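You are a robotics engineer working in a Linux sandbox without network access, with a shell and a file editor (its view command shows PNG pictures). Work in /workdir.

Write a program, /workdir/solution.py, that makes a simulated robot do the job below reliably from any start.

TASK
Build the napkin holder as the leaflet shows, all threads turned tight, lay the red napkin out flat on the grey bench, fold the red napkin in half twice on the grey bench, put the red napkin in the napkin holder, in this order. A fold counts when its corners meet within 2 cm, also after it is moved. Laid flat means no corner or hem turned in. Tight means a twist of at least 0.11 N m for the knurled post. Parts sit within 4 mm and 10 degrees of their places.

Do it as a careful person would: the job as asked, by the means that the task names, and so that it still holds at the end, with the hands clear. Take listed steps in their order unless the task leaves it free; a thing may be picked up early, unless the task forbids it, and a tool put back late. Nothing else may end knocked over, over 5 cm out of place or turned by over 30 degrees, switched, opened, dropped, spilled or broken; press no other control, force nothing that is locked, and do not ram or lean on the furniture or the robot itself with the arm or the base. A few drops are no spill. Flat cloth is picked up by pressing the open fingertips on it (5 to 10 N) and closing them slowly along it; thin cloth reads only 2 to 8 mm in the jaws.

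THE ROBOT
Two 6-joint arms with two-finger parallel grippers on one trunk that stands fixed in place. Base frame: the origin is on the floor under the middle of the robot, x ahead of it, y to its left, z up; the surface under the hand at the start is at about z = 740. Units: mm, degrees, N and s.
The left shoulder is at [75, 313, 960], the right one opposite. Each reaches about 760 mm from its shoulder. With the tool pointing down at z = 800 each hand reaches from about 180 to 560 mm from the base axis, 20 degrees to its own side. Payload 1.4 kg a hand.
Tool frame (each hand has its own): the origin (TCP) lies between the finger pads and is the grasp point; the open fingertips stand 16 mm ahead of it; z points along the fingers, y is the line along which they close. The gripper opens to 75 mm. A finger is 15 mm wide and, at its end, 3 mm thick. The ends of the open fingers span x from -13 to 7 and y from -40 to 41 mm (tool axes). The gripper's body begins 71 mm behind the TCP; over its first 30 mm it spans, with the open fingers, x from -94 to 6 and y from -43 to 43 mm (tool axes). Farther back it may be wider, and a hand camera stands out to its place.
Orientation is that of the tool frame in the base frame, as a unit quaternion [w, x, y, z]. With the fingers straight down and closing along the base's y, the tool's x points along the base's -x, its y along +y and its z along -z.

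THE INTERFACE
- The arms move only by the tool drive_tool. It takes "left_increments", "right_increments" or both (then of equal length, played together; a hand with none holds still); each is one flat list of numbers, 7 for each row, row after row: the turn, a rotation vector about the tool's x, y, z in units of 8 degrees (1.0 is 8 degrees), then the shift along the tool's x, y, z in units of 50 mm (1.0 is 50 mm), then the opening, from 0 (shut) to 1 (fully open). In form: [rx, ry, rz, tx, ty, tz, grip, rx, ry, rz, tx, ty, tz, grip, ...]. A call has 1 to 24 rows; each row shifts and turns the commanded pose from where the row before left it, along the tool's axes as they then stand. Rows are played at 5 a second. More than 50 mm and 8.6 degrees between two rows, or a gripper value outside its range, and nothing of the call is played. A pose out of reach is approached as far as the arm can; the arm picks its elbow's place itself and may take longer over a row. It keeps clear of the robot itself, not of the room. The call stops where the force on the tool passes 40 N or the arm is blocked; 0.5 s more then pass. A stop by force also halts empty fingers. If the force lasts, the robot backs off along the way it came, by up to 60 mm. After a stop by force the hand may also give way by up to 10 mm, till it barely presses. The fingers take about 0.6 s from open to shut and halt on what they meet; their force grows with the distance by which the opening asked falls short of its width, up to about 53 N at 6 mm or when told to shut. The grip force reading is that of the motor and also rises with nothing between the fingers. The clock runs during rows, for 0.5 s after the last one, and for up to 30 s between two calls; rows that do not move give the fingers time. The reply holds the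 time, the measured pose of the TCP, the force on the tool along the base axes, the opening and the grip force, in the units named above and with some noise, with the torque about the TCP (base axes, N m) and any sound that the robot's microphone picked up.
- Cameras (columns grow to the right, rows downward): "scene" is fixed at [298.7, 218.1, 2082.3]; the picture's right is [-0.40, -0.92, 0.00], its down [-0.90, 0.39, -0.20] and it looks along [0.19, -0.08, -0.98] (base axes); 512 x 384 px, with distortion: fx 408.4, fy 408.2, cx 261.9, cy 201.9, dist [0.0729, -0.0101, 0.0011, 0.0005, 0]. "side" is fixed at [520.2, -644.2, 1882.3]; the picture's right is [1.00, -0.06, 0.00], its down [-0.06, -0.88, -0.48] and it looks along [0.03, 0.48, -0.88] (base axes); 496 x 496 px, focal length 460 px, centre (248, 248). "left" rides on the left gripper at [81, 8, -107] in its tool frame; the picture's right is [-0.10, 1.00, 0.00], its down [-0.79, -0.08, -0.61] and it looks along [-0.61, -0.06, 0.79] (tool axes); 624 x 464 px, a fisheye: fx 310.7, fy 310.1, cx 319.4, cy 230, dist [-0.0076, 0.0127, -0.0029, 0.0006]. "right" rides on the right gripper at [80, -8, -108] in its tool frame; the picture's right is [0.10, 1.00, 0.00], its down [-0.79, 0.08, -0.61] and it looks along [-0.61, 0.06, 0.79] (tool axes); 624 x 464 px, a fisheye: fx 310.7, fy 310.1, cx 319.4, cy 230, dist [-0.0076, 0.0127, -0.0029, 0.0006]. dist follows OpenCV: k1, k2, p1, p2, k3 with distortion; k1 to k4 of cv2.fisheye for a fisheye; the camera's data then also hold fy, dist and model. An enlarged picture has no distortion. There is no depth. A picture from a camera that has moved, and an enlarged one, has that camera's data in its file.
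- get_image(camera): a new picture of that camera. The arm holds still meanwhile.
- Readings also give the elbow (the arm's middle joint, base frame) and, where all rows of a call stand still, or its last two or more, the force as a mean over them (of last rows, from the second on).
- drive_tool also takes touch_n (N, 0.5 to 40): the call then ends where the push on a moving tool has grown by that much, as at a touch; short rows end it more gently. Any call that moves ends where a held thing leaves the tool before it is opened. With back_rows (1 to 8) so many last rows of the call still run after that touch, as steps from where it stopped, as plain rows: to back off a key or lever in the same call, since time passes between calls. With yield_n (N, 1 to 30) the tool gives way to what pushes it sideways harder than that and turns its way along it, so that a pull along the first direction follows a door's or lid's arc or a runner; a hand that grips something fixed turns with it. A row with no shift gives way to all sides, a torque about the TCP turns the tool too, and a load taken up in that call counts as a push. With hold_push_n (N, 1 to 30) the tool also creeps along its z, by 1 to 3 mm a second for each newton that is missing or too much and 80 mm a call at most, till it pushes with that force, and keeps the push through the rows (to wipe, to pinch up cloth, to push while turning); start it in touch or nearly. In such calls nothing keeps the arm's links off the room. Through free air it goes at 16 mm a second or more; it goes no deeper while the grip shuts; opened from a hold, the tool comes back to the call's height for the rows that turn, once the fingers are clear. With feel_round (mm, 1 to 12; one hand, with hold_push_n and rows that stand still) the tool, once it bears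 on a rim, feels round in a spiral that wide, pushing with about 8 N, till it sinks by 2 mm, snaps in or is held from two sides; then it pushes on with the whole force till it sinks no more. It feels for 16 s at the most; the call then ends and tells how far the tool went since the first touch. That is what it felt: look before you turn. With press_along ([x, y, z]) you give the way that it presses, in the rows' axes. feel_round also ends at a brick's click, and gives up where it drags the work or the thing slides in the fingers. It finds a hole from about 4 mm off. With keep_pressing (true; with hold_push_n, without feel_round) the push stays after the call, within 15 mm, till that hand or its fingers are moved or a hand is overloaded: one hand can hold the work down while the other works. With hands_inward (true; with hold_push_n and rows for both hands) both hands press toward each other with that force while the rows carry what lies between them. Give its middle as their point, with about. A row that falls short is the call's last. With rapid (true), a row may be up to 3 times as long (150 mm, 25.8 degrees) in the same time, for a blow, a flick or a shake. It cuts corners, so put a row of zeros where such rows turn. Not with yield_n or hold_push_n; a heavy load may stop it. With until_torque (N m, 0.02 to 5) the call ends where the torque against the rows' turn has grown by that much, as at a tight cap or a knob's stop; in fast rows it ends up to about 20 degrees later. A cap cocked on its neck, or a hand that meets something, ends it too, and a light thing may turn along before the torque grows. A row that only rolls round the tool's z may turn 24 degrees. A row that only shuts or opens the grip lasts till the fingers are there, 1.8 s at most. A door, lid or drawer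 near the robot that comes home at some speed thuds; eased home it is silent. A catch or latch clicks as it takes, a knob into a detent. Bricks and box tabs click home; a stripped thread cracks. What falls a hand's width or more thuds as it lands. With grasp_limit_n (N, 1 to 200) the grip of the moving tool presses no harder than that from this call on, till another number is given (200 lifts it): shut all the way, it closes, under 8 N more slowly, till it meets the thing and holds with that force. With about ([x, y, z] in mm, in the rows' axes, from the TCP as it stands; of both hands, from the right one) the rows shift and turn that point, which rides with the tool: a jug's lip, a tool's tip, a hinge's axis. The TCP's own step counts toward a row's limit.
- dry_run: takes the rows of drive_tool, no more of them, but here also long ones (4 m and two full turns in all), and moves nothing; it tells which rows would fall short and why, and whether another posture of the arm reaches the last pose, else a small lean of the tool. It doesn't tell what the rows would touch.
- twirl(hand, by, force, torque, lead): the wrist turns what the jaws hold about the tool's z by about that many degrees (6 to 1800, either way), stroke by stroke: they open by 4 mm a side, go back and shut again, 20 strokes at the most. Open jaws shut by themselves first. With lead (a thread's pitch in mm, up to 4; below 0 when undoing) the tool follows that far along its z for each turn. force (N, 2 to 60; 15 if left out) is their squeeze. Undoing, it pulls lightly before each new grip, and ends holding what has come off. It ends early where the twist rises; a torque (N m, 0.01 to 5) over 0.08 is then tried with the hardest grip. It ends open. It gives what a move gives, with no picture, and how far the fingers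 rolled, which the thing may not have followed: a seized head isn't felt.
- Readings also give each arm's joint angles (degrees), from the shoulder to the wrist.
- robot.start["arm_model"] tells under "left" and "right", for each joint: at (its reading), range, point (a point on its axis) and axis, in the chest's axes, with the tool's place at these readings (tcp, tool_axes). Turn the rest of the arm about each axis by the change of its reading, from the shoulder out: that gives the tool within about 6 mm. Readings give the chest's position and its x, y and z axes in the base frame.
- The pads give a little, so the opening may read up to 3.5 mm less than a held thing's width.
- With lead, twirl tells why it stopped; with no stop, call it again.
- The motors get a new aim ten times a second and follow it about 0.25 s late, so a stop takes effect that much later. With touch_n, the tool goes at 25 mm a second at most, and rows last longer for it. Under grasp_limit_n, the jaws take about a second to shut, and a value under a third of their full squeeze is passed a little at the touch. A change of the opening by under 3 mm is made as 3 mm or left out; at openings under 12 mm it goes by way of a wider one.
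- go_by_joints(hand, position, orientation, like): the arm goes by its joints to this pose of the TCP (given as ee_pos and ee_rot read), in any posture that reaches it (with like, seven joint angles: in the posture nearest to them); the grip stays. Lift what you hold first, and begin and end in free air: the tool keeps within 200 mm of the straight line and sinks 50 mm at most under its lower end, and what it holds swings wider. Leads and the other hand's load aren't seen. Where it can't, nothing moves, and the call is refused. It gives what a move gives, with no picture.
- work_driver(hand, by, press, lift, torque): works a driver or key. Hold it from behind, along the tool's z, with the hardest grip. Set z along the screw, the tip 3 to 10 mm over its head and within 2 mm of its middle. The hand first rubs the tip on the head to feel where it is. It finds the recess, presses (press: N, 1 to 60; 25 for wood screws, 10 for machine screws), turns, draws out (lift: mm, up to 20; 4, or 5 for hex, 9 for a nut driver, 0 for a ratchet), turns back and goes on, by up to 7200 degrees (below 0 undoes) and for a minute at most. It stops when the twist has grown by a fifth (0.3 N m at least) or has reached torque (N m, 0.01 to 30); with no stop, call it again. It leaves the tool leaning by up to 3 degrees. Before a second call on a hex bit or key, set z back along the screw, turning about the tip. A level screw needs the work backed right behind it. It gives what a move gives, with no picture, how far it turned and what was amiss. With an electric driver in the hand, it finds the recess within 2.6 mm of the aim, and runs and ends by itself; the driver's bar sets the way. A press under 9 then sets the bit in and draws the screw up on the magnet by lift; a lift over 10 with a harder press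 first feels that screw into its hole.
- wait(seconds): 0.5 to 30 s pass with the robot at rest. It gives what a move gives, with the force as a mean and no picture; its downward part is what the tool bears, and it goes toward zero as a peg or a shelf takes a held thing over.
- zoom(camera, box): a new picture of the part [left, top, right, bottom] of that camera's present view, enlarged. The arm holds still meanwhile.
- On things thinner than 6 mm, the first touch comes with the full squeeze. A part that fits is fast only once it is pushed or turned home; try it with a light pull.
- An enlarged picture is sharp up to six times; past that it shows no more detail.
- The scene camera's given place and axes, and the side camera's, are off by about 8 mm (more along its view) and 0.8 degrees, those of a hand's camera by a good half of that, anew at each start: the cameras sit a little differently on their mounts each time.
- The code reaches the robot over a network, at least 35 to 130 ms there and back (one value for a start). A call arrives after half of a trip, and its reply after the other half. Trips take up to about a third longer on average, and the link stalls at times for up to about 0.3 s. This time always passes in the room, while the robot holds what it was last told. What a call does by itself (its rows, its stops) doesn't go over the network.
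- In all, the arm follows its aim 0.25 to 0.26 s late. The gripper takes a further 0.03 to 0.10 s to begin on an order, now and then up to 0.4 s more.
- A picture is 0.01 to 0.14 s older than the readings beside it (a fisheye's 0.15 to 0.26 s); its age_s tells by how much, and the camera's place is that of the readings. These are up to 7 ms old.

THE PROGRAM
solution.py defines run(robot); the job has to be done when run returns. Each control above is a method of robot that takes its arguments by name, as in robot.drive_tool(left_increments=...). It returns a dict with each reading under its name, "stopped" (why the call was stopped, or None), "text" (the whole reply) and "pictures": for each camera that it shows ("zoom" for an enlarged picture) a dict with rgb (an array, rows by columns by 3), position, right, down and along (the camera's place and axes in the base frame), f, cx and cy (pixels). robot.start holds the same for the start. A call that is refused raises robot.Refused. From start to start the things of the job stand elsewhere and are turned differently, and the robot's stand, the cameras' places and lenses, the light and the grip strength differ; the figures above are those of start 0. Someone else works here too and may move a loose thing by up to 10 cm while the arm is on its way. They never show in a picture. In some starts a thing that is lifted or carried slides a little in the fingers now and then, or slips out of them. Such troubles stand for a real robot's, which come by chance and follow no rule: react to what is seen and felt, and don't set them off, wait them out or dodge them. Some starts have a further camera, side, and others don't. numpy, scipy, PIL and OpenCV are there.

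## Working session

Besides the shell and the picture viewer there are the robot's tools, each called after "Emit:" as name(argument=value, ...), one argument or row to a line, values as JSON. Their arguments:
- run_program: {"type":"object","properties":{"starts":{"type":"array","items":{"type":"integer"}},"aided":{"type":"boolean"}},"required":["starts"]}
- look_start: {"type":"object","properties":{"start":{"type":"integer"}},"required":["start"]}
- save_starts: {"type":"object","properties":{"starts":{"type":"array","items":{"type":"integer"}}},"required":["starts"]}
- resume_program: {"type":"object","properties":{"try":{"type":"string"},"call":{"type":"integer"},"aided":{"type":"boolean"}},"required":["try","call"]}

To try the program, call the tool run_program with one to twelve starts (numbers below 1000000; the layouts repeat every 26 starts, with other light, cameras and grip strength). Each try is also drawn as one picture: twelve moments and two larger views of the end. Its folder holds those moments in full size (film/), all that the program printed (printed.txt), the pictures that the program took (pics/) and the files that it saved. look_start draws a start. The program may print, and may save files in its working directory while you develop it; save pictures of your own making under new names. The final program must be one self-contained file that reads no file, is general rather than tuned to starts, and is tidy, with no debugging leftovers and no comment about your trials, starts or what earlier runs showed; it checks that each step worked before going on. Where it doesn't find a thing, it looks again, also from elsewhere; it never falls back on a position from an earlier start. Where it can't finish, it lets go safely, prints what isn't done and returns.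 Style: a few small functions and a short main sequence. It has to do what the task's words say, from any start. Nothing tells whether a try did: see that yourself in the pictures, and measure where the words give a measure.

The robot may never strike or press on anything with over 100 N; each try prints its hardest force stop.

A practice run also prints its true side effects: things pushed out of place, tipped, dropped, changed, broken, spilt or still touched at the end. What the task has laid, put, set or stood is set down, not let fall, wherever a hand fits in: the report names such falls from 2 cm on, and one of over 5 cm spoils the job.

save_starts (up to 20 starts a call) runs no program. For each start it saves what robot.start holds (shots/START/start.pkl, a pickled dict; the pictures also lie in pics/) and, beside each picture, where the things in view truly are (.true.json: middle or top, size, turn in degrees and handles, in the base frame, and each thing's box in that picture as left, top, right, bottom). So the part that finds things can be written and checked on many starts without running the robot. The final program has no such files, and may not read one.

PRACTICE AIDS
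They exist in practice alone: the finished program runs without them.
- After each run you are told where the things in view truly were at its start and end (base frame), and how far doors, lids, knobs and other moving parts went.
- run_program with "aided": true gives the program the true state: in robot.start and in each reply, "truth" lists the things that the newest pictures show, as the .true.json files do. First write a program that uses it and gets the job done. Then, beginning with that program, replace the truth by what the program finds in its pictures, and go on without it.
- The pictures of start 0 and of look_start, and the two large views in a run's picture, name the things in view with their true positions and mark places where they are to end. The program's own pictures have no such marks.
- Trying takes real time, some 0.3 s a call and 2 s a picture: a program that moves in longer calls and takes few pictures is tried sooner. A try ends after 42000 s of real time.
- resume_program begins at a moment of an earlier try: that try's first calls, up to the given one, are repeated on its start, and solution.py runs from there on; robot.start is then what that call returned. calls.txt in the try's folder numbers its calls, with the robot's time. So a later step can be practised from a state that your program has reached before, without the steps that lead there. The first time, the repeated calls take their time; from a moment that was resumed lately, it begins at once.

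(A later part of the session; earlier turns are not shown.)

```bash
cd /workdir && cat > dev/meets.py <<'E'
from util import *
import pickle, glob, re
def rd(r,n):
    w,x,y,z=r[n+'_ee_rot']; return pose(r[n+'_ee_pos'],Rotation.from_quat([x,y,z,w]).as_matrix())
def balls(side,t,w):
    u,f,wr,_=arm_frames(side,inverse(side,t)); links=np.r_[np.linspace(at(u),at(f),5),np.linspace(at(f),at(wr),5)]
    return np.r_[place_balls(t,hand_balls(w)),np.c_[links,np.full(10,64.)]]
def gap(l,r,wl,wr):
    a,b=balls(1,l,wl),balls(-1,r,wr); d=norm(a[:,None,:3]-b[:,:3])-a[:,None,3]-b[:,3]; i,j=np.unravel_index(d.argmin(),d.shape)
    nm=lambda t,bb,i: (carry(inv(t),bb[i,:3]).round().astype(int).tolist() if i<len(bb)-10 else f'link{i-len(bb)+10}')
    return d.min(),nm(l,a,i),nm(r,b,j)
if __name__=='__main__':
  for run in sys.argv[1:]:
    f=open(f'/workdir/runs/{run}/calls.pkl','rb'); i=0; ok=[]
    while True:
        try: n,k,r=pickle.load(f)
        except EOFError: break
        if n=='drive_tool':
            g=gap(rd(r,'left'),rd(r,'right'),r['left_grip_width'],r['right_grip_width'])
            m=re.search(r'\(row \d+: the arm would meet the other arm; short by ([\d.]+)',r['text'])
            if m: print(run,i,'MEET short',m.group(1),round(g[0],1),g[1:], 'span',round(norm(np.subtract(r['left_ee_pos'],r['right_ee_pos']))), r['left_ee_pos'])
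            else: ok.append((round(g[0],1),i,g[1:]))
        i+=1
    print(run,'ok',sorted(ok)[:2])
E
./py dev/meets.py 096_start2 092_start2 091_start2 090_start2 090_start5 090_start9 086_start3 078_start3 077_start3 075_start3 063_start11 062_start0 061_start19 2>&1 | cut -c1-200
```

```text
096_start2 24 MEET short 10.0 -2.9 ([-79, 14, -60], [-80, -17, -60]) span 121 [320.4, 54.6, 802.2]
096_start2 27 MEET short 31.0 2.3 ([-80, 19, -60], [-76, -30, -84]) span 125 [315.0, 55.0, 794.1]
096_start2 29 MEET short 21.0 -0.5 ([-80, -46, -60], [-80, 46, -60]) span 123 [297.7, 54.2, 788.4]
096_start2 ok [(np.float64(-9.3), 14, ([-79, -14, -60], [-80, 17, -60])), (np.float64(-8.3), 13, ([-79, -14, -60], [-80, 17, -60]))]
092_start2 3 MEET short 5.0 9.5 ('link9', 'link9') span 123 [378.1, 203.3, 762.4]
092_start2 4 MEET short 12.0 9.7 ('link9', 'link9') span 124 [378.1, 203.1, 762.3]
092_start2 5 MEET short 11.0 9.6 ('link9', 'link9') span 124 [378.1, 203.1, 762.3]
092_start2 ok []
091_start2 34 MEET short 13.0 -6.0 ([-80, -14, -60], [-80, 13, -60]) span 119 [343.4, 52.4, 831.3]
091_start2 38 MEET short 5.0 -7.4 ([-79, -19, -60], [-80, 19, -60]) span 119 [328.2, 52.4, 801.6]
091_start2 ok [(np.float64(-15.8), 24, ([-80, 16, -60], [-80, -14, -60])), (np.float64(-15.0), 23, ([-80, 16, -60], [-79, -16, -60]))]
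090_start2 136 MEET short 14.0 -9.0 ([-80, -22, -60], [-80, 22, -60]) span 112 [306.7, 62.9, 789.8]
090_start2 376 MEET short 34.0 -15.0 ([-80, -14, -60], [-80, -14, -60]) span 118 [399.8, 56.9, 834.9]
090_start2 377 MEET short 8.0 -11.0 ([-79, -14, -60], [-80, -14, -60]) span 109 [377.0, 58.6, 813.3]
090_start2 378 MEET short 17.0 -10.4 ([-80, -17, -60], [-80, -17, -60]) span 110 [360.4, 58.0, 802.6]
090_start2 400 MEET short 17.0 -1.7 ([-80, -22, -60], [-79, 21, -60]) span 120 [283.2, 70.2, 812.0]
090_start2 ok [(np.float64(-18.0), 135, ([-80, -14, -60], [-79, 14, -60])), (np.float64(-13.3), 416, ([-79, 14, -60], [-80, -14, -60]))]
090_start5 112 MEET short 16.0 -0.8 ([-80, -48, -60], [-80, 38, -60]) span 147 [537.4, 58.1, 827.3]
090_start5 113 MEET short 16.0 -0.7 ([-79, -48, -60], [-80, 38, -60]) span 147 [537.5, 58.2, 827.4]
090_start5 114 MEET short 16.0 -0.7 ([-79, -48, -60], [-80, 38, -60]) span 147 [537.5, 58.2, 827.4]
090_start5 115 MEET short 18.0 -0.1 ([-79, -47, -60], [-79, 38, -60]) span 147 [538.8, 60.0, 828.1]
090_start5 116 MEET short 43.0 -0.3 ([-80, -48, -60], [-80, 35, -60]) span 147 [539.7, 60.4, 828.5]
090_start5 117 MEET short 45.0 -0.4 ([-80, -48, -60], [-80, 35, -60]) span 146 [539.7, 60.4, 828.5]
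090_start5 118 MEET short 8.0 1.9 ([-80, -48, -60], [-76, 30, -84]) span 142 [542.2, 59.5, 829.2]
090_start5 120 MEET short 4.0 2.5 ([-80, -48, -60], [-76, 30, -84]) span 144 [541.7, 58.0, 828.8]
090_start5 121 MEET short 17.0 2.4 ([-80, -48, -60], [-76, 30, -84]) span 144 [541.6, 58.0, 828.8]
090_start5 122 MEET short 27.0 2.4 ([-80, -48, -60], [-76, 30, -84]) span 144 [541.6, 58.0, 828.8]
090_start5 124 MEET short 26.0 2.4 ([-80, -48, -60], [-76, 30, -84]) span 144 [541.6, 58.0, 828.8]
090_start5 125 MEET short 28.0 2.4 ([-80, -48, -60], [-76, 30, -84]) span 144 [541.6, 58.0, 828.8]
090_start5 126 MEET short 27.0 2.4 ([-80, -48, -60], [-76, 30, -84]) span 144 [541.6, 58.0, 828.8]
090_start5 127 MEET short 6.0 2.4 ([-80, -48, -60], [-76, 30, -84]) span 144 [541.6, 58.0, 828.8]
090_start5 128 MEET short 46.0 1.9 ([-79, -44, -60], [-76, 30, -84]) span 144 [540.9, 58.3, 829.1]
090_start5 129 MEET short 47.0 1.9 ([-79, -44, -60], [-76, 30, -84]) span 144 [540.9, 58.3, 829.1]
090_start5 130 MEET short 6.0 -0.8 ([-80, 13, -60], [-80, -14, -60]) span 147 [539.5, 60.5, 832.3]
090_start5 131 MEET short 6.0 -0.9 ([-80, 12, -60], [-80, -14, -60]) span 146 [539.4, 60.5, 832.1]
090_start5 132 MEET short 17.0 -1.2 ([-80, -48, -60], [-76, 30, -84]) span 144 [541.5, 52.8, 834.0]
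090_start5 133 MEET short 29.0 -1.5 ([-80, -48, -60], [-76, 30, -84]) span 143 [540.7, 53.0, 832.9]
090_start5 135 MEET short 29.0 -1.3 ([-80, -48, -60], [-76, 30, -84]) span 143 [540.7, 52.9, 833.2]
090_start5 136 MEET short 29.0 -1.5 ([-80, -48, -60], [-76, 30, -84]) span 143 [540.6, 53.0, 832.9]
090_start5 137 MEET short 29.0 -1.5 ([-80, -48, -60], [-76, 30, -84]) span 143 [540.6, 53.0, 833.0]
090_start5 138 MEET short 6.0 -1.5 ([-80, -48, -60], [-76, 30, -84]) span 143 [540.6, 53.0, 833.0]
090_start5 139 MEET short 46.0 -1.7 ([-80, -44, -60], [-76, 30, -84]) span 142 [540.3, 52.8, 832.7]
090_start5 140 MEET short 46.0 -1.7 ([-80, -44, -60], [-76, 30, -84]) span 142 [540.3, 52.8, 832.7]
090_start5 141 MEET short 6.0 -0.3 ([-80, -30, -60], [-76, 30, -84]) span 145 [535.9, 58.2, 834.2]
090_start5 143 MEET short 5.0 -0.2 ([-79, 12, -60], [-80, -14, -60]) span 145 [534.8, 58.7, 835.1]
090_start5 144 MEET short 19.0 0.5 ([-80, 28, -60], [-76, -30, -84]) span 145 [536.5, 57.3, 834.2]
090_start5 145 MEET short 30.0 0.5 ([-80, 28, -60], [-76, -30, -84]) span 145 [536.5, 57.3, 834.3]
090_start5 146 MEET short 29.0 0.4 ([-80, 28, -60], [-76, -30, -84]) span 145 [536.5, 57.2, 834.3]
090_start5 147 MEET short 30.0 0.4 ([-80, 28, -60], [-76, -30, -84]) span 145 [536.5, 57.2, 834.3]
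090_start5 148 MEET short 29.0 0.5 ([-80, 28, -60], [-76, -30, -84]) span 145 [536.5, 57.2, 834.3]
090_start5 149 MEET short 6.0 0.5 ([-80, 28, -60], [-76, -30, -84]) span 145 [536.5, 57.2, 834.3]
090_start5 150 MEET short 45.0 0.2 ([-80, 26, -60], [-76, -30, -84]) span 145 [536.1, 57.7, 833.6]
090_start5 151 MEET short 45.0 0.1 ([-79, 26, -60], [-76, -30, -84]) span 145 [536.0, 57.7, 833.6]
090_start5 152 MEET short 5.0 -0.9 ([-80, 12, -60], [-80, -14, -60]) span 146 [530.6, 61.8, 833.8]
090_start5 153 MEET short 6.0 -0.9 ([-80, 12, -60], [-80, -14, -60]) span 146 [530.6, 61.8, 833.8]
090_start5 154 MEET short 19.0 0.1 ([-80, -28, -60], [-76, 30, -84]) span 146 [531.8, 60.9, 833.8]
090_start5 155 MEET short 30.0 0.1 ([-79, -28, -60], [-76, 30, -84]) span 146 [531.8, 60.8, 833.8]
090_start5 156 MEET short 29.0 0.1 ([-80, -29, -60], [-76, 30, -84]) span 146 [531.8, 60.8, 833.8]
090_start5 157 MEET short 30.0 0.1 ([-80, -29, -60], [-76, 30, -84]) span 146 [531.8, 60.8, 833.8]
090_start5 158 MEET short 30.0 0.1 ([-80, -29, -60], [-76, 30, -84]) span 146 [531.8, 60.8, 833.8]
090_start5 159 MEET short 6.0 0.2 ([-79, -28, -60], [-76, 30, -84]) span 146 [531.9, 60.8, 833.8]
090_start5 160 MEET short 43.0 0.6 ([-79, 25, -60], [-76, -30, -84]) span 146 [535.1, 58.3, 833.9]
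090_start5 161 MEET short 46.0 0.6 ([-79, 25, -60], [-76, -30, -84]) span 146 [535.1, 58.3, 833.9]
090_start5 162 MEET short 7.0 -1.1 ([-80, 12, -60], [-79, -13, -60]) span 146 [531.3, 60.7, 833.9]
090_start5 163 MEET short 6.0 -1.2 ([-80, 12, -60], [-80, -14, -60]) span 146 [531.3, 60.7, 833.9]
090_start5 ok [(np.float64(-0.9), 109, ([-80, -48, -60], [-79, 38, -60])), (np.float64(-0.8), 110, ([-79, -48, -60], [-80, 38, -60]))]
090_start9 227 MEET short 21.0 10.6 ([-76, 30, -84], [-80, -21, -60]) span 134 [282.0, 67.4, 777.5]
090_start9 ok [(np.float64(-3.7), 288, ([-80, 34, -60], [-80, -34, -60])), (np.float64(-2.9), 287, ([-80, 33, -60], [-79, -34, -60]))]
086_start3 43 MEET short 4.0 7.9 ([-79, 22, -60], [-80, -22, -60]) span 145 [300.0, 73.5, 765.3]
086_start3 ok [(np.float64(2.9), 41, ([-79, 14, -60], [-79, -14, -60])), (np.float64(5.1), 35, ([-80, 14, -60], [-80, -14, -60]))]
078_start3 33 MEET short 8.0 8.4 ([-80, 22, -60], [-80, -22, -60]) span 145 [302.5, 70.9, 762.1]
078_start3 ok [(np.float64(4.0), 29, ([-80, 14, -60], [-80, -14, -60])), (np.float64(4.6), 26, ([-80, 14, -60], [-80, -14, -60]))]
077_start3 ok [(np.float64(120.1), 65, ([-76, 30, -84], [-80, -48, -60])), (np.float64(123.0), 29, ([-76, 30, -84], [-80, -48, -60]))]
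075_start3 12 MEET short 9.0 30.0 ([-76, -30, -84], [-80, 48, -60]) span 156 [401.6, 93.8, 758.5]
075_start3 13 MEET short 39.0 30.0 ([-76, -30, -84], [-80, 48, -60]) span 155 [401.4, 93.5, 758.4]
075_start3 14 MEET short 42.0 30.0 ([-76, -30, -84], [-80, 48, -60]) span 155 [401.3, 93.5, 758.4]
075_start3 17 MEET short 6.0 28.7 ([-76, -30, -84], [-79, 48, -60]) span 154 [402.8, 92.5, 758.6]
075_start3 18 MEET short 23.0 28.6 ([-76, -30, -84], [-80, 48, -60]) span 154 [402.9, 92.4, 758.6]
075_start3 19 MEET short 24.0 28.5 ([-76, -30, -84], [-79, 48, -60]) span 154 [402.9, 92.4, 758.6]
075_start3 20 MEET short 7.0 27.8 ([-76, -30, -84], [-79, 48, -60]) span 152 [404.7, 91.5, 758.5]
075_start3 28 MEET short 12.0 31.0 ([-76, -30, -84], [-79, 47, -60]) span 159 [389.2, 90.6, 758.9]
075_start3 29 MEET short 41.0 31.0 ([-76, -30, -84], [-80, 48, -60]) span 159 [388.7, 90.3, 758.6]
075_start3 30 MEET short 39.0 30.9 ([-76, -30, -84], [-80, 48, -60]) span 159 [388.7, 90.2, 758.7]
075_start3 33 MEET short 6.0 30.4 ([-76, -30, -84], [-79, 48, -60]) span 158 [390.2, 90.0, 758.2]
075_start3 34 MEET short 45.0 29.5 ([-76, -30, -84], [-79, 48, -60]) span 157 [391.5, 89.4, 758.5]
075_start3 35 MEET short 47.0 29.6 ([-76, -30, -84], [-80, 48, -60]) span 157 [391.5, 89.5, 758.5]
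075_start3 36 MEET short 5.0 28.6 ([-76, -30, -84], [-80, 48, -60]) span 156 [393.0, 88.9, 758.6]
075_start3 43 MEET short 13.0 31.3 ([-76, -30, -84], [-79, 48, -60]) span 160 [380.8, 85.6, 758.6]
075_start3 44 MEET short 42.0 31.3 ([-76, -30, -84], [-79, 48, -60]) span 160 [380.2, 85.4, 758.7]
075_start3 45 MEET short 41.0 31.3 ([-76, -30, -84], [-79, 48, -60]) span 160 [380.2, 85.4, 758.7]
075_start3 48 MEET short 5.0 31.3 ([-76, -30, -84], [-79, 48, -60]) span 160 [379.4, 84.6, 758.6]
075_start3 49 MEET short 47.0 31.5 ([-76, -30, -84], [-80, 48, -60]) span 160 [379.5, 84.8, 758.6]
075_start3 50 MEET short 47.0 31.5 ([-76, -30, -84], [-80, 48, -60]) span 160 [379.5, 84.8, 758.6]
075_start3 51 MEET short 6.0 31.4 ([-76, -30, -84], [-80, 48, -60]) span 160 [379.7, 85.0, 758.7]
075_start3 59 MEET short 12.0 28.9 ([-76, 0, -84], [-80, 48, -60]) span 162 [366.6, 76.1, 759.1]
075_start3 60 MEET short 38.0 29.5 ([-76, 0, -84], [-80, 48, -60]) span 163 [365.1, 75.6, 758.9]
075_start3 61 MEET short 42.0 29.7 ([-76, 0, -84], [-80, 48, -60]) span 163 [365.0, 75.9, 758.7]
075_start3 64 MEET short 12.0 31.0 ([-76, 0, -84], [-80, 48, -60]) span 164 [363.4, 75.5, 758.0]
075_start3 65 MEET short 46.0 30.6 ([-76, 0, -84], [-80, 48, -60]) span 163 [364.5, 75.4, 758.2]
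075_start3 66 MEET short 46.0 30.5 ([-76, 0, -84], [-80, 48, -60]) span 163 [364.5, 75.4, 758.2]
075_start3 67 MEET short 8.0 29.8 ([-76, 0, -84], [-80, 48, -60]) span 162 [366.0, 75.5, 758.6]
075_start3 ok [(np.float64(21.1), 5, ([-79, -39, -60], [-80, 48, -60])), (np.float64(27.8), 21, ([-76, -30, -84], [-79, 48, -60]))]
063_start11 20 MEET short 6.0 19.2 ([-76, -30, -84], 'link9') span 222 [391.6, 26.7, 787.4]
063_start11 ok [(np.float64(36.7), 11, ([-80, -34, -60], [90, 0, -118])), (np.float64(38.2), 14, ([-80, -34, -60], [90, 0, -118]))]
062_start0 90 MEET short 20.0 30.8 ([-44, 0, -180], [-80, 33, -60]) span 205 [610.4, 185.5, 769.5]
062_start0 91 MEET short 14.0 31.0 ([-44, 0, -180], [-79, 33, -60]) span 205 [610.4, 185.5, 769.5]
062_start0 92 MEET short 14.0 30.9 ([-44, 0, -180], [-79, 33, -60]) span 205 [610.4, 185.4, 769.5]
062_start0 ok [(np.float64(21.5), 185, ('link9', 'link7')), (np.float64(21.8), 184, ('link9', 'link7'))]
061_start19 10 MEET short 20.0 61.3 ('link9', [-76, 30, -84]) span 216 [269.5, 134.5, 802.4]
061_start19 ok [(np.float64(10.9), 18, ('link9', 'link9')), (np.float64(12.0), 17, ('link9', 'link9'))]
```

```bash
cd /workdir && cat tests/ob2.py; for r in 093 094 095; do grep -v "^\[\|seen\|open 0" runs/${r}_start2/log.txt | cut -c1-140; done; S=300 ./py dev/seq.py "094_start2" $(cd runs/094_start2; ls *[0-5].png | sed 's/.png//' | head -6)
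```

```text
VARS = [dict(depth=40, opening=46, tilt=1.5, press=8, pace=5, still=0), dict(depth=54, opening=60, tilt=0, press=12, pace=5, still=1), dict(depth=66, opening=57, tilt=0.5, press=7, pace=5, still=0)]
@guard
def run(robot):
    room, _ = restore(robot, '091_start2', 108); relink(room); v = dict(VARS[(run_no() - 93) % len(VARS)]); say(v)
    c = look(room, 't'); p = end_pinches(*c.rectangle(), v.pop('depth'), v['opening'], (12, 12))[1]
    lab_pinch(room, c, room.rig.right, p.place, p.closing, name='p', **v)
{'depth': 40, 'opening': 46, 'tilt': 1.5, 'press': 8, 'pace': 5, 'still': 0}
   p 0 46.3 [3, 4, 3] [[-7, -1, -1], [-8, 0, 2]]
   p 1 36.1 [5, 5, 3] [[-9, 0, -1], [-7, 0, 2]]
   p 2 25.2 [7, 6, 3] [[-1, 1, -1], [2, 1, -1]]
   p 3 20.0 [8, 6, 3] [[3, 2, -2], [8, 4, -1]]
   p 4 6.2 [10, 7, 3] [[13, 4, -2], [14, 4, -2]]
   p 5 1.6 [-6, -1, 43] [[-26, -2, -1], [-7, 1, 33]]
{'depth': 54, 'opening': 60, 'tilt': 0, 'press': 12, 'pace': 5, 'still': 1}
   p 0 60.3 [1, 2, 2] [[-13, -4, -1], [-14, -3, 0]]
   p 1 49.4 [4, 3, 2] [[-15, -2, -1], [-16, 0, -1]]
   p 2 33.5 [11, 6, 2] [[2, 3, 0], [0, 2, -1]]
   p 3 20.0 [17, 7, 2] [[14, 6, 0], [13, 4, -1]]
   p 4 5.7 [24, 6, 2] [[24, 8, 2], [24, 14, 11]]
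   p 5 2.3 [25, 2, 42] [[26, 2, 38], [26, 9, 47]]
{'depth': 66, 'opening': 57, 'tilt': 0.5, 'press': 7, 'pace': 5, 'still': 0}
   p 0 57.5 [4, 5, 3] [[-26, 3, -2], [-26, 4, -2]]
   p 1 46.5 [3, 7, 3] [[-21, 4, -2], [-21, 5, -1]]
   p 2 30.9 [4, 7, 3] [[-13, 5, -2], [-13, 6, -1]]
   p 3 16.4 [4, 8, 3] [[-4, 6, -2], [-4, 7, -1]]
   p 4 6.0 [6, 9, 3] [[-2, 9, -2], [-2, 10, -1]]
   p 5 2.1 [-4, 2, 41] [[-26, 10, 29], [-11, 10, 24]]
```

View /workdir/a.png

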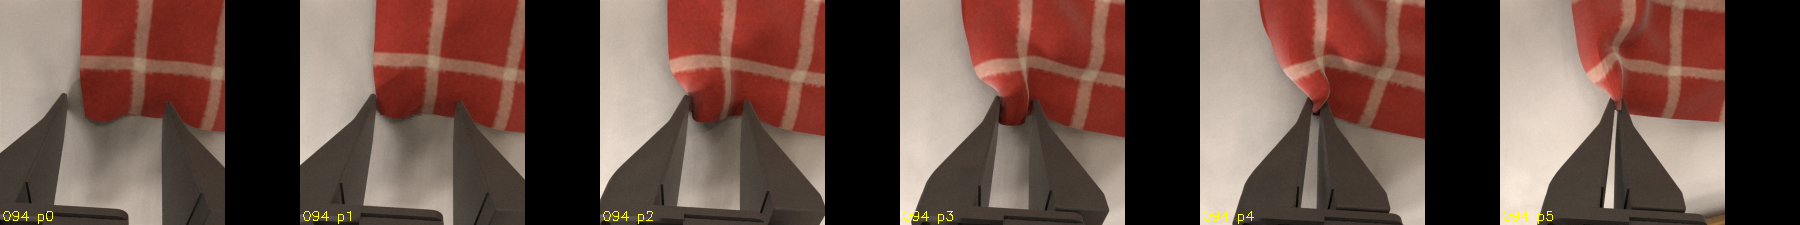

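```bash
cd /workdir && ./py - <<'E'
from util import *
c = calls('032_start2'); k=0
for n,a,r in c:
    if n=='dry_run' and 'other arm' in r['text']:
        print(r['text'][:500]); print(list(r.keys())); k+=1
        if k>1: break
E
sed -n 100,131p src/a_geometry.py; sed -n 146,175p src/a_geometry.py
```

```text
left hand would fall short: row 1 (row 1: the arm would meet the other arm; short by 15.0 mm and 4.0 degrees; another posture of the arm reaches the last pose)
right hand would fall short: row 1 (row 1: the arm would meet the other arm; short by 9.0 mm and 2.0 degrees; another posture of the arm reaches the last pose)
['stopped', 'text', 'left hand would fall short', 'right hand would fall short', 'truth', 'pictures']
left hand would fall short: row 1 (row 1: the arm would meet the other arm; short by 36.0 mm and 7.0 degrees; another posture of the arm reaches the last pose)
right hand would fall short: row 1 (row 1: the arm would meet the other arm; short by 23.0 mm and 4.0 degrees; another posture of the arm reaches the last pose)
['stopped', 'text', 'left hand would fall short', 'right hand would fall short', 'truth', 'pictures']
    return norm(step[:3]), norm(step[3:])


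def flat_pose(x, y, yaw, z=BENCH_Z):
    return shift(x, y, z) @ turn(Z, yaw)


def frame(position, z_axis, y_hint):
    z_axis = unit(z_axis)
    x_axis = unit(np.cross(y_hint, z_axis))
    return pose(position, np.c_[x_axis, np.cross(z_axis, x_axis), z_axis])


# ---------------------------------------------------------------- arm kinematics
# Joint angles are those of the right arm; the left arm is its mirror image.

JOINT_LOW = np.array([-148.0, -88, 2, -88, 2, -118])
JOINT_HIGH = np.array([173.0, 118, 175, 88, 178, 118])
UPPER_ARM, FOREARM, FOREARM_CRANK = 264.0, 252.24, 13.76
WRIST_DROP, WRIST_IN_TOOL = 74.0, np.array([-44.0, 0.0, -166.3])


def shoulder(side):
    return np.array([60.0, 300.0 * side, 960.0])


def swivel(axis, degrees):
    """Poses turned about one axis by one or many angles."""
    cross, angles = np.pad(np.cross(np.eye(3), axis), (0, 1)), np.radians(degrees)[..., None, None]
    return np.eye(4) + np.sin(angles) * cross + (1 - np.cos(angles)) * (cross @ cross)


def inverse(side, tools):
    """Joint angles for one or many tool poses; the elbow bends backward where out of reach."""
    rot = tools[..., :3, :3]
    w = tools[..., :3, 3] + rot @ WRIST_IN_TOOL - shoulder(side)
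    swing = np.arctan2(w[..., 1], w[..., 0])
    c, s = np.cos(swing)[..., None], np.sin(swing)[..., None]
    rot = rot @ DOWN[:3, :3]
    row0, row1 = c * rot[..., 0, :] + s * rot[..., 1, :], c * rot[..., 1, :] - s * rot[..., 0, :]
    pitch = np.arctan2(row0[..., 2], rot[..., 2, 2])
    lean = np.arcsin(np.clip(-row1[..., 2], -1, 1))
    roll = np.arctan2(row1[..., 0], row1[..., 1])
    r = np.hypot(w[..., 0], w[..., 1]) - 20 + WRIST_DROP * np.sin(pitch)
    z = w[..., 2] + WRIST_DROP * np.cos(pitch)
    d2 = r * r + z * z
    cosine = (d2 - UPPER_ARM ** 2 - FOREARM ** 2) / (2 * UPPER_ARM * FOREARM)
    elbow = np.sign(1 - cosine) * np.arccos(np.clip(1 - np.abs(1 - cosine), -1, 1))
    lift = np.arctan2(r, z) - np.arctan2(FOREARM * np.sin(elbow), UPPER_ARM + FOREARM * np.cos(elbow))
    q = np.degrees(np.stack([-side * swing, lift, elbow, pitch - lift - elbow, side * lean, side * roll], -1))
    return q + [0, 0, FOREARM_CRANK, 180 - FOREARM_CRANK, 90, 0]


def joint_slack(q):
    """Degrees left to the nearest joint stop, with 3 mm of spare reach counted as one; negative where out of reach."""
    room = np.minimum(q - JOINT_LOW, JOINT_HIGH - q)
    bend = np.radians(q[..., 2] - FOREARM_CRANK)
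    room[..., 2] = np.minimum(JOINT_HIGH[2] - q[..., 2], np.sign(bend) * (UPPER_ARM + FOREARM) * (1 - np.cos(bend / 2)) / 3)
    return room.min(-1)


# ---------------------------------------------------------------- pictures
```

```bash
cd /workdir && cat > tests/meet1.py <<'E'
import re as _re
@guard
def run(robot):
    room = Room(robot); rig = room.rig; L, R = rig.hands; g = np.random.default_rng(start_no()); out = []
    for h in rig.hands: h.follow(h.arc(rest_pose(h)) + [rest_pose(h)])
    def att(side):
        yaw = g.choice([90, -90]) + g.normal(0, 15) if g.random() < 0.6 else g.uniform(0, 360)
        return turn(X, -side * g.uniform(-8, 34)) @ turn(Y, -g.uniform(-15, 35) * (g.random() < 0.6)) @ turn(Z, yaw) @ DOWN
    for i in range(16):
        while True:
            t = shift(g.uniform(290, 560), g.uniform(-60, 200), g.uniform(900, 1000)) @ att(1)
            if L.slack(t) > 6 and ball_gap(arm_balls(L, t, 10), arm_balls(R, R.pose)) > 40 and trunk_gap(L, t, hand_balls(10)) > 30: break
        L.follow(L.arc(t) + [t], g.choice([0, 60])); R.jaws(g.choice([0, 60])); L.command = L.read.copy()
        for j in range(22):
            for _ in range(300):
                way = unit(np.array([g.normal(0, 0.35), -1, g.normal(0, 0.2)])); a = att(-1)
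                P = np.array([pose(at(L.read) + d * way) @ a for d in np.arange(330, 50, -12)])
                if R.slack(P).min() > 3 and trunk_gap(R, P, hand_balls(10)).min() > 20: break
            else: continue
            rows = []; last = R.command
            for p in P: s = untwist(inv(last) @ p); rows += [*(s[3:] / 8), *(s[:3] / 50), R.opening / 75]; last = p
            try: r = robot.dry_run(right_increments=[float(v) for v in rows])
            except robot.Refused as e: print(e); continue
            out.append((L.read.copy(), L.width, P, R.width, r['text']))
    _pk.dump(out, open('meets.pk', 'wb')); say(len(out), out[3][-1][:300])
E
python3 build.py tests/meet1.py && echo ok
```

```text
ok
```

Emit:
run_program(
  starts=[2,3],
)

```text
start 2: the program ran to its end; ended at 110 s after 386 calls; force stops 0; side effects: none; picture: runs/097_start2/film.png
truly, at the start (base frame, mm): napkin holder middle [501.0, -301.0, 752.0], turned -152.0 degrees; name plate middle [334.0, 392.0, 769.0], turned -69.0 degrees; wire rail middle [491.0, 491.0, 778.0], turned -69.0 degrees; knurled post middle [388.0, 492.0, 757.0], turned -115.0 degrees; wire rail middle [517.0, 426.0, 778.0], turned -69.0 degrees; knurled post middle [673.0, 387.0, 751.0], turned 4.0 degrees; red napkin middle [492.0, 147.0, 760.0], its own corners [[519.0, 202.0, 741.0], [597.0, 111.0, 741.0], [521.0, 47.0, 741.0], [347.0, 227.0, 741.0]], 24% lying open; grey bench top [648.0, 80.0, 740.0], turned -90.0 degrees; napkin holder top [501.0, -301.0, 752.0], turned -152.0 degrees; rail board middle [453.0, 439.0, 755.0], turned -69.0 degrees
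truly, at the end (base frame, mm): napkin holder middle [501.0, -301.0, 752.0], turned -152.0 degrees; name plate middle [334.0, 392.0, 769.0], turned -69.0 degrees; wire rail middle [491.0, 491.0, 778.0], turned -69.0 degrees; knurled post middle [388.0, 492.0, 757.0], turned -115.0 degrees; wire rail middle [517.0, 426.0, 778.0], turned -69.0 degrees; knurled post middle [673.0, 387.0, 751.0], turned 4.0 degrees; red napkin middle [492.0, 147.0, 760.0], its own corners [[519.0, 202.0, 741.0], [597.0, 111.0, 741.0], [521.0, 47.0, 741.0], [347.0, 227.0, 741.0]], 24% lying open; grey bench top [648.0, 80.0, 740.0], turned -90.0 degrees; napkin holder top [501.0, -301.0, 752.0], turned -152.0 degrees
352 right hand would fall short: row 23, 24 (row 23: the arm would meet the other arm; short by 11.0 mm and 0.0 degrees; no clear posture reaches the last pose from here; it does with the tool turned by [6.0, 10.0, 9.0] degrees about the base axes)

start 3: the program ran to its end; ended at 131 s after 389 calls; force stops 0; side effects: none; picture: runs/097_start3/film.png
truly, at the start (base frame, mm): napkin holder middle [508.0, -368.0, 752.0], turned 42.0 degrees; name plate middle [340.0, 391.0, 769.0], turned -103.0 degrees; wire rail middle [527.0, 383.0, 778.0], turned -103.0 degrees; knurled post middle [647.0, 407.0, 751.0], turned 43.0 degrees; wire rail middle [510.0, 315.0, 778.0], turned -103.0 degrees; knurled post middle [386.0, 378.0, 760.0], turned -58.0 degrees; red napkin middle [506.0, -6.0, 759.0], its own corners [[539.0, 16.0, 741.0], [593.0, -76.0, 742.0], [491.0, -103.0, 741.0], [377.0, 105.0, 741.0]], 24% lying open; grey bench top [648.0, -20.0, 740.0], turned -90.0 degrees; napkin holder top [508.0, -368.0, 752.0], turned 42.0 degrees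; rail board middle [465.0, 361.0, 755.0], turned -103.0 degrees
truly, at the end (base frame, mm): napkin holder middle [508.0, -368.0, 752.0], turned 42.0 degrees; name plate middle [340.0, 391.0, 769.0], turned -103.0 degrees; wire rail middle [527.0, 383.0, 778.0], turned -103.0 degrees; knurled post middle [647.0, 407.0, 751.0], turned 43.0 degrees; wire rail middle [510.0, 315.0, 778.0], turned -103.0 degrees; knurled post middle [386.0, 378.0, 760.0], turned -58.0 degrees; red napkin middle [506.0, -6.0, 759.0], its own corners [[539.0, 16.0, 741.0], [593.0, -76.0, 742.0], [491.0, -103.0, 741.0], [377.0, 105.0, 741.0]], 24% lying open; grey bench top [648.0, -20.0, 740.0], turned -90.0 degrees; napkin holder top [508.0, -368.0, 752.0], turned 42.0 degrees; rail board middle [465.0, 361.0, 755.0], turned -103.0 degrees
352 right hand would fall short: row 17, 18, 19, 20, 21, 22, 23, 24 (row 17: the arm would meet the other arm; short by 12.0 mm and 0.0 degrees; no clear posture reaches the last pose from here)
```

```bash
cd /workdir && cat > dev/meetfit.py <<'E'
from meets import *
D=[]
for r in ('097_start2','097_start3'):
    for l,wl,P,wr,t in pickle.load(open(f'/workdir/runs/{r}/meets.pk','rb')):
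        m=re.search(r'short: row (\d+)[^(]*\(row (\d+): the arm would meet the other arm; short by ([\d.]+) mm and ([\d.]+)',t)
        if m and int(m.group(2))>2 and m.group(1)==m.group(2) and float(m.group(3))<14:
            k=int(m.group(2))-1; p=moved(P[k],float(m.group(3))*unit(at(P[k-1])-at(P[k]))); D.append((l,wl,p,wr))
if __name__=='__main__':
    print(len(D)); import collections
    G=[gap(l,p,wl,wr) for l,wl,p,wr in D]; print(np.percentile([g[0] for g in G],[0,5,25,50,75,95,100]))
    nm=lambda a: a if isinstance(a,str) else ('cam' if a[0]>=10 else 'wrist' if a[2]<-100 else 'body' if a[2]==-84 else 'heel' if a[2]==-60 else 'finger')
    T=collections.defaultdict(list)
    for g in G: T[tuple(sorted((nm(g[1]),nm(g[2]))))].append(g[0])
    for k,v in sorted(T.items(),key=lambda kv:-len(kv[1]))[:18]: print(k,len(v),np.percentile(v,[0,25,50,75,100]).round())
E
./py dev/meetfit.py
```

```text
419
[-57.28 -35.92 -22.1  -12.6    5.74  28.11  62.71]
('body', 'heel') 124 [-25. -16.  -7.   7.  54.]
('cam', 'wrist') 93 [-57. -35. -28. -20.  48.]
('body', 'body') 78 [-31. -22. -17.   0.  38.]
('body', 'cam') 31 [-31. -16.  -7.  17.  40.]
('heel', 'heel') 23 [-22. -16. -11.  -1.  38.]
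('link9', 'link9') 19 [-2. 10. 16. 22. 40.]
('heel', 'wrist') 16 [-27. -17.  -5.  10.  63.]
('body', 'wrist') 10 [-26.   4.   8.  15.  47.]
('body', 'finger') 7 [-15.  -6.  -2.  12.  37.]
('cam', 'cam') 5 [-34. -18. -15. -15. -12.]
('finger', 'heel') 4 [-20.  -7.  -1.   1.   1.]
('link8', 'link9') 3 [-33. -28. -23.  -8.   7.]
('link9', 'wrist') 2 [19. 20. 21. 22. 23.]
('finger', 'finger') 2 [-15. -14. -13. -12. -10.]
('wrist', 'wrist') 1 [28. 28. 28. 28. 28.]
('body', 'link9') 1 [25. 25. 25. 25. 25.]
```

```bash
cd /workdir && cat > dev/meetfit2.py <<'E'
from meetfit import *
from scipy.optimize import least_squares
FL=[np.array(arm_frames(1,inverse(1,l))) for l,_,_,_ in D]; FR=[np.array(arm_frames(-1,inverse(-1,p))) for _,_,p,_ in D]
FL,FR=np.array(FL),np.array(FR)
def model(x,fr):
    B=x.reshape(-1,4)
    a=np.einsum('nkij,kj->nki',FL[:,fr,:3,:3],B[:,:3])+FL[:,fr,:3,3]; b=np.einsum('nkij,kj->nki',FR[:,fr,:3,:3],B[:,:3])+FR[:,fr,:3,3]
    d=norm(a[:,:,None]-b[:,None])-B[:,3,None]-B[:,3]
    return d.reshape(len(d),-1)
g=np.random.default_rng(1); best=None
for it in range(40):
    init=[(3,(-44,0,-84,40)),(3,(-20,0,-40,30)),(3,(-44,0,-130,40)),(3,(-44,0,-166,50)),(3,(60,0,-110,20)),(2,(0,0,0,60)),(2,(0,0,-40,50)),(1,(180,0,50,40))]
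    fr=[i for i,_ in init]; x=np.array([b for _,b in init],float).ravel()+g.normal(0,10,4*len(init))
    if best and it>12: x=best.x+g.normal(0,7,len(x))
    x0=x.copy()
    r=least_squares(lambda x: np.r_[model(x,fr).min(1),(x-x0)*0.01],x,loss='soft_l1',f_scale=3,max_nfev=40)
    if best is None or r.cost<best.cost: best=r
e=model(best.x,fr); print(np.percentile(e.min(1),[0,5,25,50,75,95,100]).round(1))
k=e.argmin(1); n=len(fr); use=np.bincount(np.r_[k//n,k%n],minlength=n)
for f,b,u in zip(fr,best.x.reshape(-1,4),use): print(f,b.round(),u)
E
time ./py dev/meetfit2.py
```

```text
Traceback (most recent call last):
  File "/workdir/dev/meetfit2.py", line 16, in <module>
    r=least_squares(lambda x: np.r_[model(x,fr).min(1),(x-x0)*0.01],x,loss='soft_l1',f_scale=3,max_nfev=40)
  File "/workdir/dev/meetfit2.py", line 16, in <lambda>
    r=least_squares(lambda x: np.r_[model(x,fr).min(1),(x-x0)*0.01],x,loss='soft_l1',f_scale=3,max_nfev=40)
                                    ~~~~~^^^^^^
  File "/workdir/dev/meetfit2.py", line 7, in model
    a=np.einsum('nkij,kj->nki',FL[:,fr,:3,:3],B[:,:3])+FL[:,fr,:3,3]; b=np.einsum('nkij,kj->nki',FR[:,fr,:3,:3],B[:,:3])+FR[:,fr,:3,3]
      ~~~~~~~~~~~~~~~~~~~~~~~~~~~~~~~~~~~~~~~~~~~~~~~~^~~~~~~~~~~~~~
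ValueError: operands could not be broadcast together with shapes (419,8,3) (8,419,3) 

real	0m1.030s
user	0m1.191s
sys	0m0.040s
```

```bash
cd /workdir && sed -i 's/+FL\[:,fr,:3,3\]/+FL[:,fr][...,:3,3]/; s/+FR\[:,fr,:3,3\]/+FR[:,fr][...,:3,3]/' dev/meetfit2.py && time ./py dev/meetfit2.py
```

```text
[-14.   -7.   -2.5  -0.1   2.7   8.4  23.3]
3 [-94. -33. -72.  11.] 31
3 [-2. -1. -7. 31.] 36
3 [-99.  22. -79.   9.] 28
3 [ -44.    1. -154.   32.] 118
3 [  90.    3. -123.   11.] 86
2 [ 73.   0. -80.  32.] 473
2 [ 12.   1. -19.  43.] 54
1 [210.   1.  77.  64.] 12
real	0m40.659s
user	1m10.909s
sys	0m8.131s
```

```bash
cd /workdir && ./py - <<'E'
from sub import sub
sub('dev/meetfit2.py', "init=[(3,(-44,0,-84,40)),(3,(-20,0,-40,30)),(3,(-44,0,-130,40)),(3,(-44,0,-166,50)),(3,(60,0,-110,20)),(2,(0,0,0,60)),(2,(0,0,-40,50)),(1,(180,0,50,40))]",
"init=[(3,(-90,-33,-75,12)),(3,(-90,33,-75,12)),(3,(-2,0,-7,25)),(3,(-44,0,-154,32)),(3,(-44,0,-110,32)),(3,(90,0,-123,12)),(2,(73,0,-80,32)),(2,(50,0,-74,32)),(2,(50,0,-20,25)),(2,(10,0,-15,40)),(1,(210,0,70,50))]")
sub('dev/meetfit2.py', "g.normal(0,10,4*len(init))","g.normal(0,4,4*len(init))")
sub('dev/meetfit2.py', "g.normal(0,7,len(x))","g.normal(0,4,len(x))")
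E
time ./py dev/meetfit2.py
```

```text
[-11.8  -5.3  -1.9   0.1   1.7   5.5  34.6]
3 [-94. -44. -69.   6.] 23
3 [-98.  11. -81.   8.] 39
3 [ -2.  -0. -15.  33.] 20
3 [ -44.    1. -153.   32.] 105
3 [ -60.   31. -101.    7.] 12
3 [  92.    2. -121.    9.] 84
2 [ 72.   0. -85.  30.] 304
2 [ 97.  34. -77.  -1.] 86
2 [ 70.  -1. -52.  30.] 90
2 [  4.   2. -10.  48.] 62
1 [227.   5.  17.  33.] 13
real	1m33.641s
user	2m42.484s
sys	0m21.233s
```

```bash
cd /workdir && grep -n "arm_balls\|hands_apart" src/*.py | cut -c1-220; cat > dev/meet3.py <<'E'
from meetfit import *
def gb(side,t):
    u,f,w,_=arm_frames(side,inverse(side,t))
    return np.concatenate([place_balls(t,np.array([(-92,-33,-74,12),(-92,0,-74,12),(-92,33,-74,12),(-2,0,-15,33),(-44,0,-153,33),(92,0,-121,10.)])),place_balls(w,np.array([(72,0,-82,33),(70,0,-52,31),(4,0,-10,48.)])),place_balls(f,np.array([(215,0,45,45.)]))],-2)
print(np.percentile([ball_gap(gb(1,l),gb(-1,p)) for l,_,p,_ in D],[0,5,25,50,75,95,99,100]).round(1))
for heel in ('in','out'):
  for lean in (10,20,28):
    row=[]
    for x,z in ((290,760),(330,760),(400,760),(500,760),(330,900),(300,1080),(400,1080)):
        T=[]
        for s in (1,-1):
            T.append(shift(x,s*62,z-16)@turn(X,-s*lean)@turn(Z,(-90 if heel=='in' else 90)*s)@DOWN@pose(-FINGERTIPS))
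        row.append((round(ball_gap(gb(1,T[0]),gb(-1,T[1]))),round(float(joint_slack(inverse(1,T[0]))))))
    print(heel,lean,T[0][:3,0].round(1),T[0][:3,2].round(1),row)
E
./py dev/meet3.py
```

```text
src/c_plan.py:56:            theirs = arm_balls(partner, partner.aim if other is None else other) + [0, 0, 0, 20]
src/c_plan.py:80:def arm_balls(hand, tool, width=None):
src/e_parts.py:112:    arms = np.concatenate([arm_balls(hand, hand.pose) for hand in room.rig.hands if hand is not view.hand])
src/f_assemble.py:59:        mine, look = arm_balls(giver, tools[i], width), backed(theirs[i, k], LOOK_BACK)
src/f_assemble.py:61:        gap = min(ball_gap(balls[balls[:, 3] > 15], big) for balls in (arm_balls(taker, t, JAW_SPAN) for t in (theirs[i, k], look)))
src/h_handling.py:38:def hands_apart(rig, lefts, rights):
src/h_handling.py:42:        a, b = (arm_balls(hand, tool, PINCH_OPENING) for hand, tool in zip(rig.hands, tools))
src/h_handling.py:124:                gap = hands_apart(self.room.rig, ways[0][1], ways[1][1])
[-20.1 -10.3  -5.7  -3.   -0.2   4.9  10.5  19.1]
in 10 [-0.   1.  -0.2] [ 0.  -0.2 -1. ] [(-60, 56), (-64, 58), (-51, 40), (-37, 12), (-64, 33), (-62, -9), (-14, -42)]
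in 20 [-0.   0.9 -0.3] [ 0.  -0.3 -0.9] [(-11, 47), (-11, 56), (-11, 48), (-11, 18), (-11, 41), (-11, 1), (-11, -26)]
in 28 [-0.   0.9 -0.5] [ 0.  -0.5 -0.9] [(22, 41), (22, 50), (22, 54), (22, 23), (22, 48), (22, 8), (22, -5)]
out 10 [-0.  -1.   0.2] [ 0.  -0.2 -1. ] [(-10, -8), (-10, -4), (-10, 2), (-10, 7), (-10, -4), (-10, -7), (-10, -12)]
out 20 [-0.  -0.9  0.3] [ 0.  -0.3 -0.9] [(25, -4), (25, 0), (25, 5), (25, 10), (25, 0), (25, -3), (25, -1)]
out 28 [-0.  -0.9  0.5] [ 0.  -0.5 -0.9] [(70, -1), (70, 3), (70, 7), (70, 12), (70, 3), (70, 0), (70, 6)]
```

```bash
cd /workdir && ./py - <<'E'
from sub import sub
sub('h_handling.py', '''def hands_apart(rig, lefts, rights):
    """The least gap between the two arms, over pairs of tool poses."""
    gaps = []
    for tools in zip(lefts, rights):
        a, b = (arm_balls(hand, tool, PINCH_OPENING) for hand, tool in zip(rig.hands, tools))
        gaps.append(ball_gap(a[a[:, 3] > 7], b[b[:, 3] > 7]))
    return min(gaps)
''', '''def hands_apart(rig, lefts, rights):
    """The least gap between the two arms, over pairs of tool poses: in truth, and as the robot reckons it from its motors."""
    gaps = []
    for tools in zip(lefts, rights):
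        a, b = (arm_balls(hand, tool, PINCH_OPENING) for hand, tool in zip(rig.hands, tools))
        guards = [np.concatenate([*map(place_balls, arm_frames(hand.side, hand.joints(tool))[1:], GUARDS)]) for hand, tool in zip(rig.hands, tools)]
        gaps += [ball_gap(a[a[:, 3] > 7], b[b[:, 3] > 7]), ball_gap(*guards)]
    return min(gaps)
''')
sub('h_handling.py', '''LEANS = np.arange(0, 101, 2.5)
''', '''LEANS = np.arange(0, 101, 2.5)
# Balls on the forearm, the wrist and the tool, which the robot keeps from those of its other arm.
GUARDS = [np.array([(215, 0, 45, 45)]), np.array([(72, 0, -82, 33), (70, 0, -52, 31), (4, 0, -10, 48)]),
          np.array([(-92, -33, -74, 12), (-92, 0, -74, 12), (-92, 33, -74, 12), (-2, 0, -15, 33), (-44, 0, -153, 33), (92, 0, -121, 10)])]
''')
sub('h_handling.py', "for lean in (0, 10, -10, 20, -20, 30, -30, 40, -40)", "for lean in (0, 10, -10, 20, -20, 27, -27, 38, -38)")
sub('h_handling.py', "max(0, 0.33 + sign * tool[:3, 2] @ self.start[:3, 1]) / 6", "max(0, 0.45 + sign * tool[:3, 2] @ self.start[:3, 1]) / 4")
sub('tests/outback.py', "DEPTH = 56", "DEPTH = 46")
sub('tests/outback.py', "opening=64", "opening=58")
sub('tests/outback.py', "(5, 27, 10), (0, 8, 5)], 66)\nLAY", "(5, 27, 10), (0, 8, 5)], 60)\nLAY")
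sub('tests/outback.py', "(7, 25, 10), (0, 8, 5)], 66)", "(7, 25, 10), (0, 8, 5)], 60)")
E
python3 build.py tests/cloth_common.py tests/outback.py tests/ob1.py
```

```text
(no output)
```

Emit:
resume_program(
  try="091_start2",
  call=108,
  aided=true,
)

```text
start 2: the program ran to its end; ended at 235 s after 33 calls; force stops 0; side effects: none; picture: runs/098_start2/film.png
truly, at the start (base frame, mm): napkin holder middle [501.0, -301.0, 752.0], turned -152.0 degrees; name plate middle [334.0, 392.0, 769.0], turned -69.0 degrees; wire rail middle [491.0, 491.0, 778.0], turned -69.0 degrees; knurled post middle [388.0, 492.0, 757.0], turned -115.0 degrees; wire rail middle [517.0, 426.0, 778.0], turned -69.0 degrees; knurled post middle [673.0, 387.0, 751.0], turned 4.0 degrees; red napkin middle [492.0, 147.0, 760.0], its own corners [[519.0, 202.0, 741.0], [597.0, 111.0, 741.0], [521.0, 47.0, 741.0], [347.0, 227.0, 741.0]], 24% lying open; grey bench top [648.0, 80.0, 740.0], turned -90.0 degrees; napkin holder top [501.0, -301.0, 752.0], turned -152.0 degrees; rail board middle [453.0, 439.0, 755.0], turned -69.0 degrees
truly, at the end (base frame, mm): napkin holder middle [501.0, -301.0, 752.0], turned -152.0 degrees; name plate middle [334.0, 392.0, 769.0], turned -69.0 degrees; wire rail middle [491.0, 491.0, 778.0], turned -69.0 degrees; knurled post middle [388.0, 492.0, 757.0], turned -115.0 degrees; wire rail middle [517.0, 426.0, 778.0], turned -69.0 degrees; knurled post middle [673.0, 387.0, 751.0], turned 4.0 degrees; red napkin middle [351.0, 34.0, 745.0], its own corners [[242.0, -30.0, 736.0], [308.0, -84.0, 741.0], [310.0, -88.0, 747.0], [289.0, -23.0, 741.0]], 29% lying open; grey bench top [648.0, 80.0, 740.0],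 turned -90.0 degrees; napkin holder top [501.0, -301.0, 752.0], turned -152.0 degrees; rail board middle [453.0, 439.0, 755.0], turned -69.0 degrees
  start [[334, -90, -1], [-41, -87, -1], [-40, -86, 0], [330, -92, -1]]
  pinch [[327, -81, -1], [-1, -75, 0], [0, -78, 11], [323, -84, -1]] [2.6, 2.6]
  hang [[-67, -3, -1], [-73, -74, 318], [-74, -77, 329], [-56, -22, -1]] [[-71, 69, 328], [-70, -69, 327]] [2.6, 2.6]
  far [[-95, -13, -1], [139, -77, 133], [138, -80, 144], [-49, -18, -1]] [[140, 70, 140], [142, -69, 141]] [2.6, 2.6]
  down [[-95, -14, -1], [-23, -76, 1], [-24, -80, 12], [-49, -18, -1]] [[-25, 69, 11], [-22, -67, 8]] [2.6, 2.6]
  open [[-110, -24, -5], [-42, -78, -1], [-43, -81, 6], [-63, -17, -1]] [[-44, 63, 12], [-33, -63, 12]] [60.3, 60.3]
f2 90 [213. 237.] [[-111, -24, -6], [-45, -78, -1], [-43, -82, 5], [-64, -17, -1]] 141
```

```bash
cd /workdir && rm -f a.png && S=400 ./py dev/seq.py "098_start2" f2_hang_side f2_far_side f2_down_side f2@ && cp a.png b.png && S=400 ./py dev/seq.py "098_start2" f2_hang_right f2_far_right f2_down_right f2_open_right && ./py - <<'E'
from PIL import Image
import numpy as np
Image.fromarray(np.vstack([np.array(Image.open('/workdir/b.png').convert('RGB')),np.array(Image.open('/workdir/a.png').convert('RGB'))])).save('/workdir/a.png')
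E
```

```text
(no output)
```

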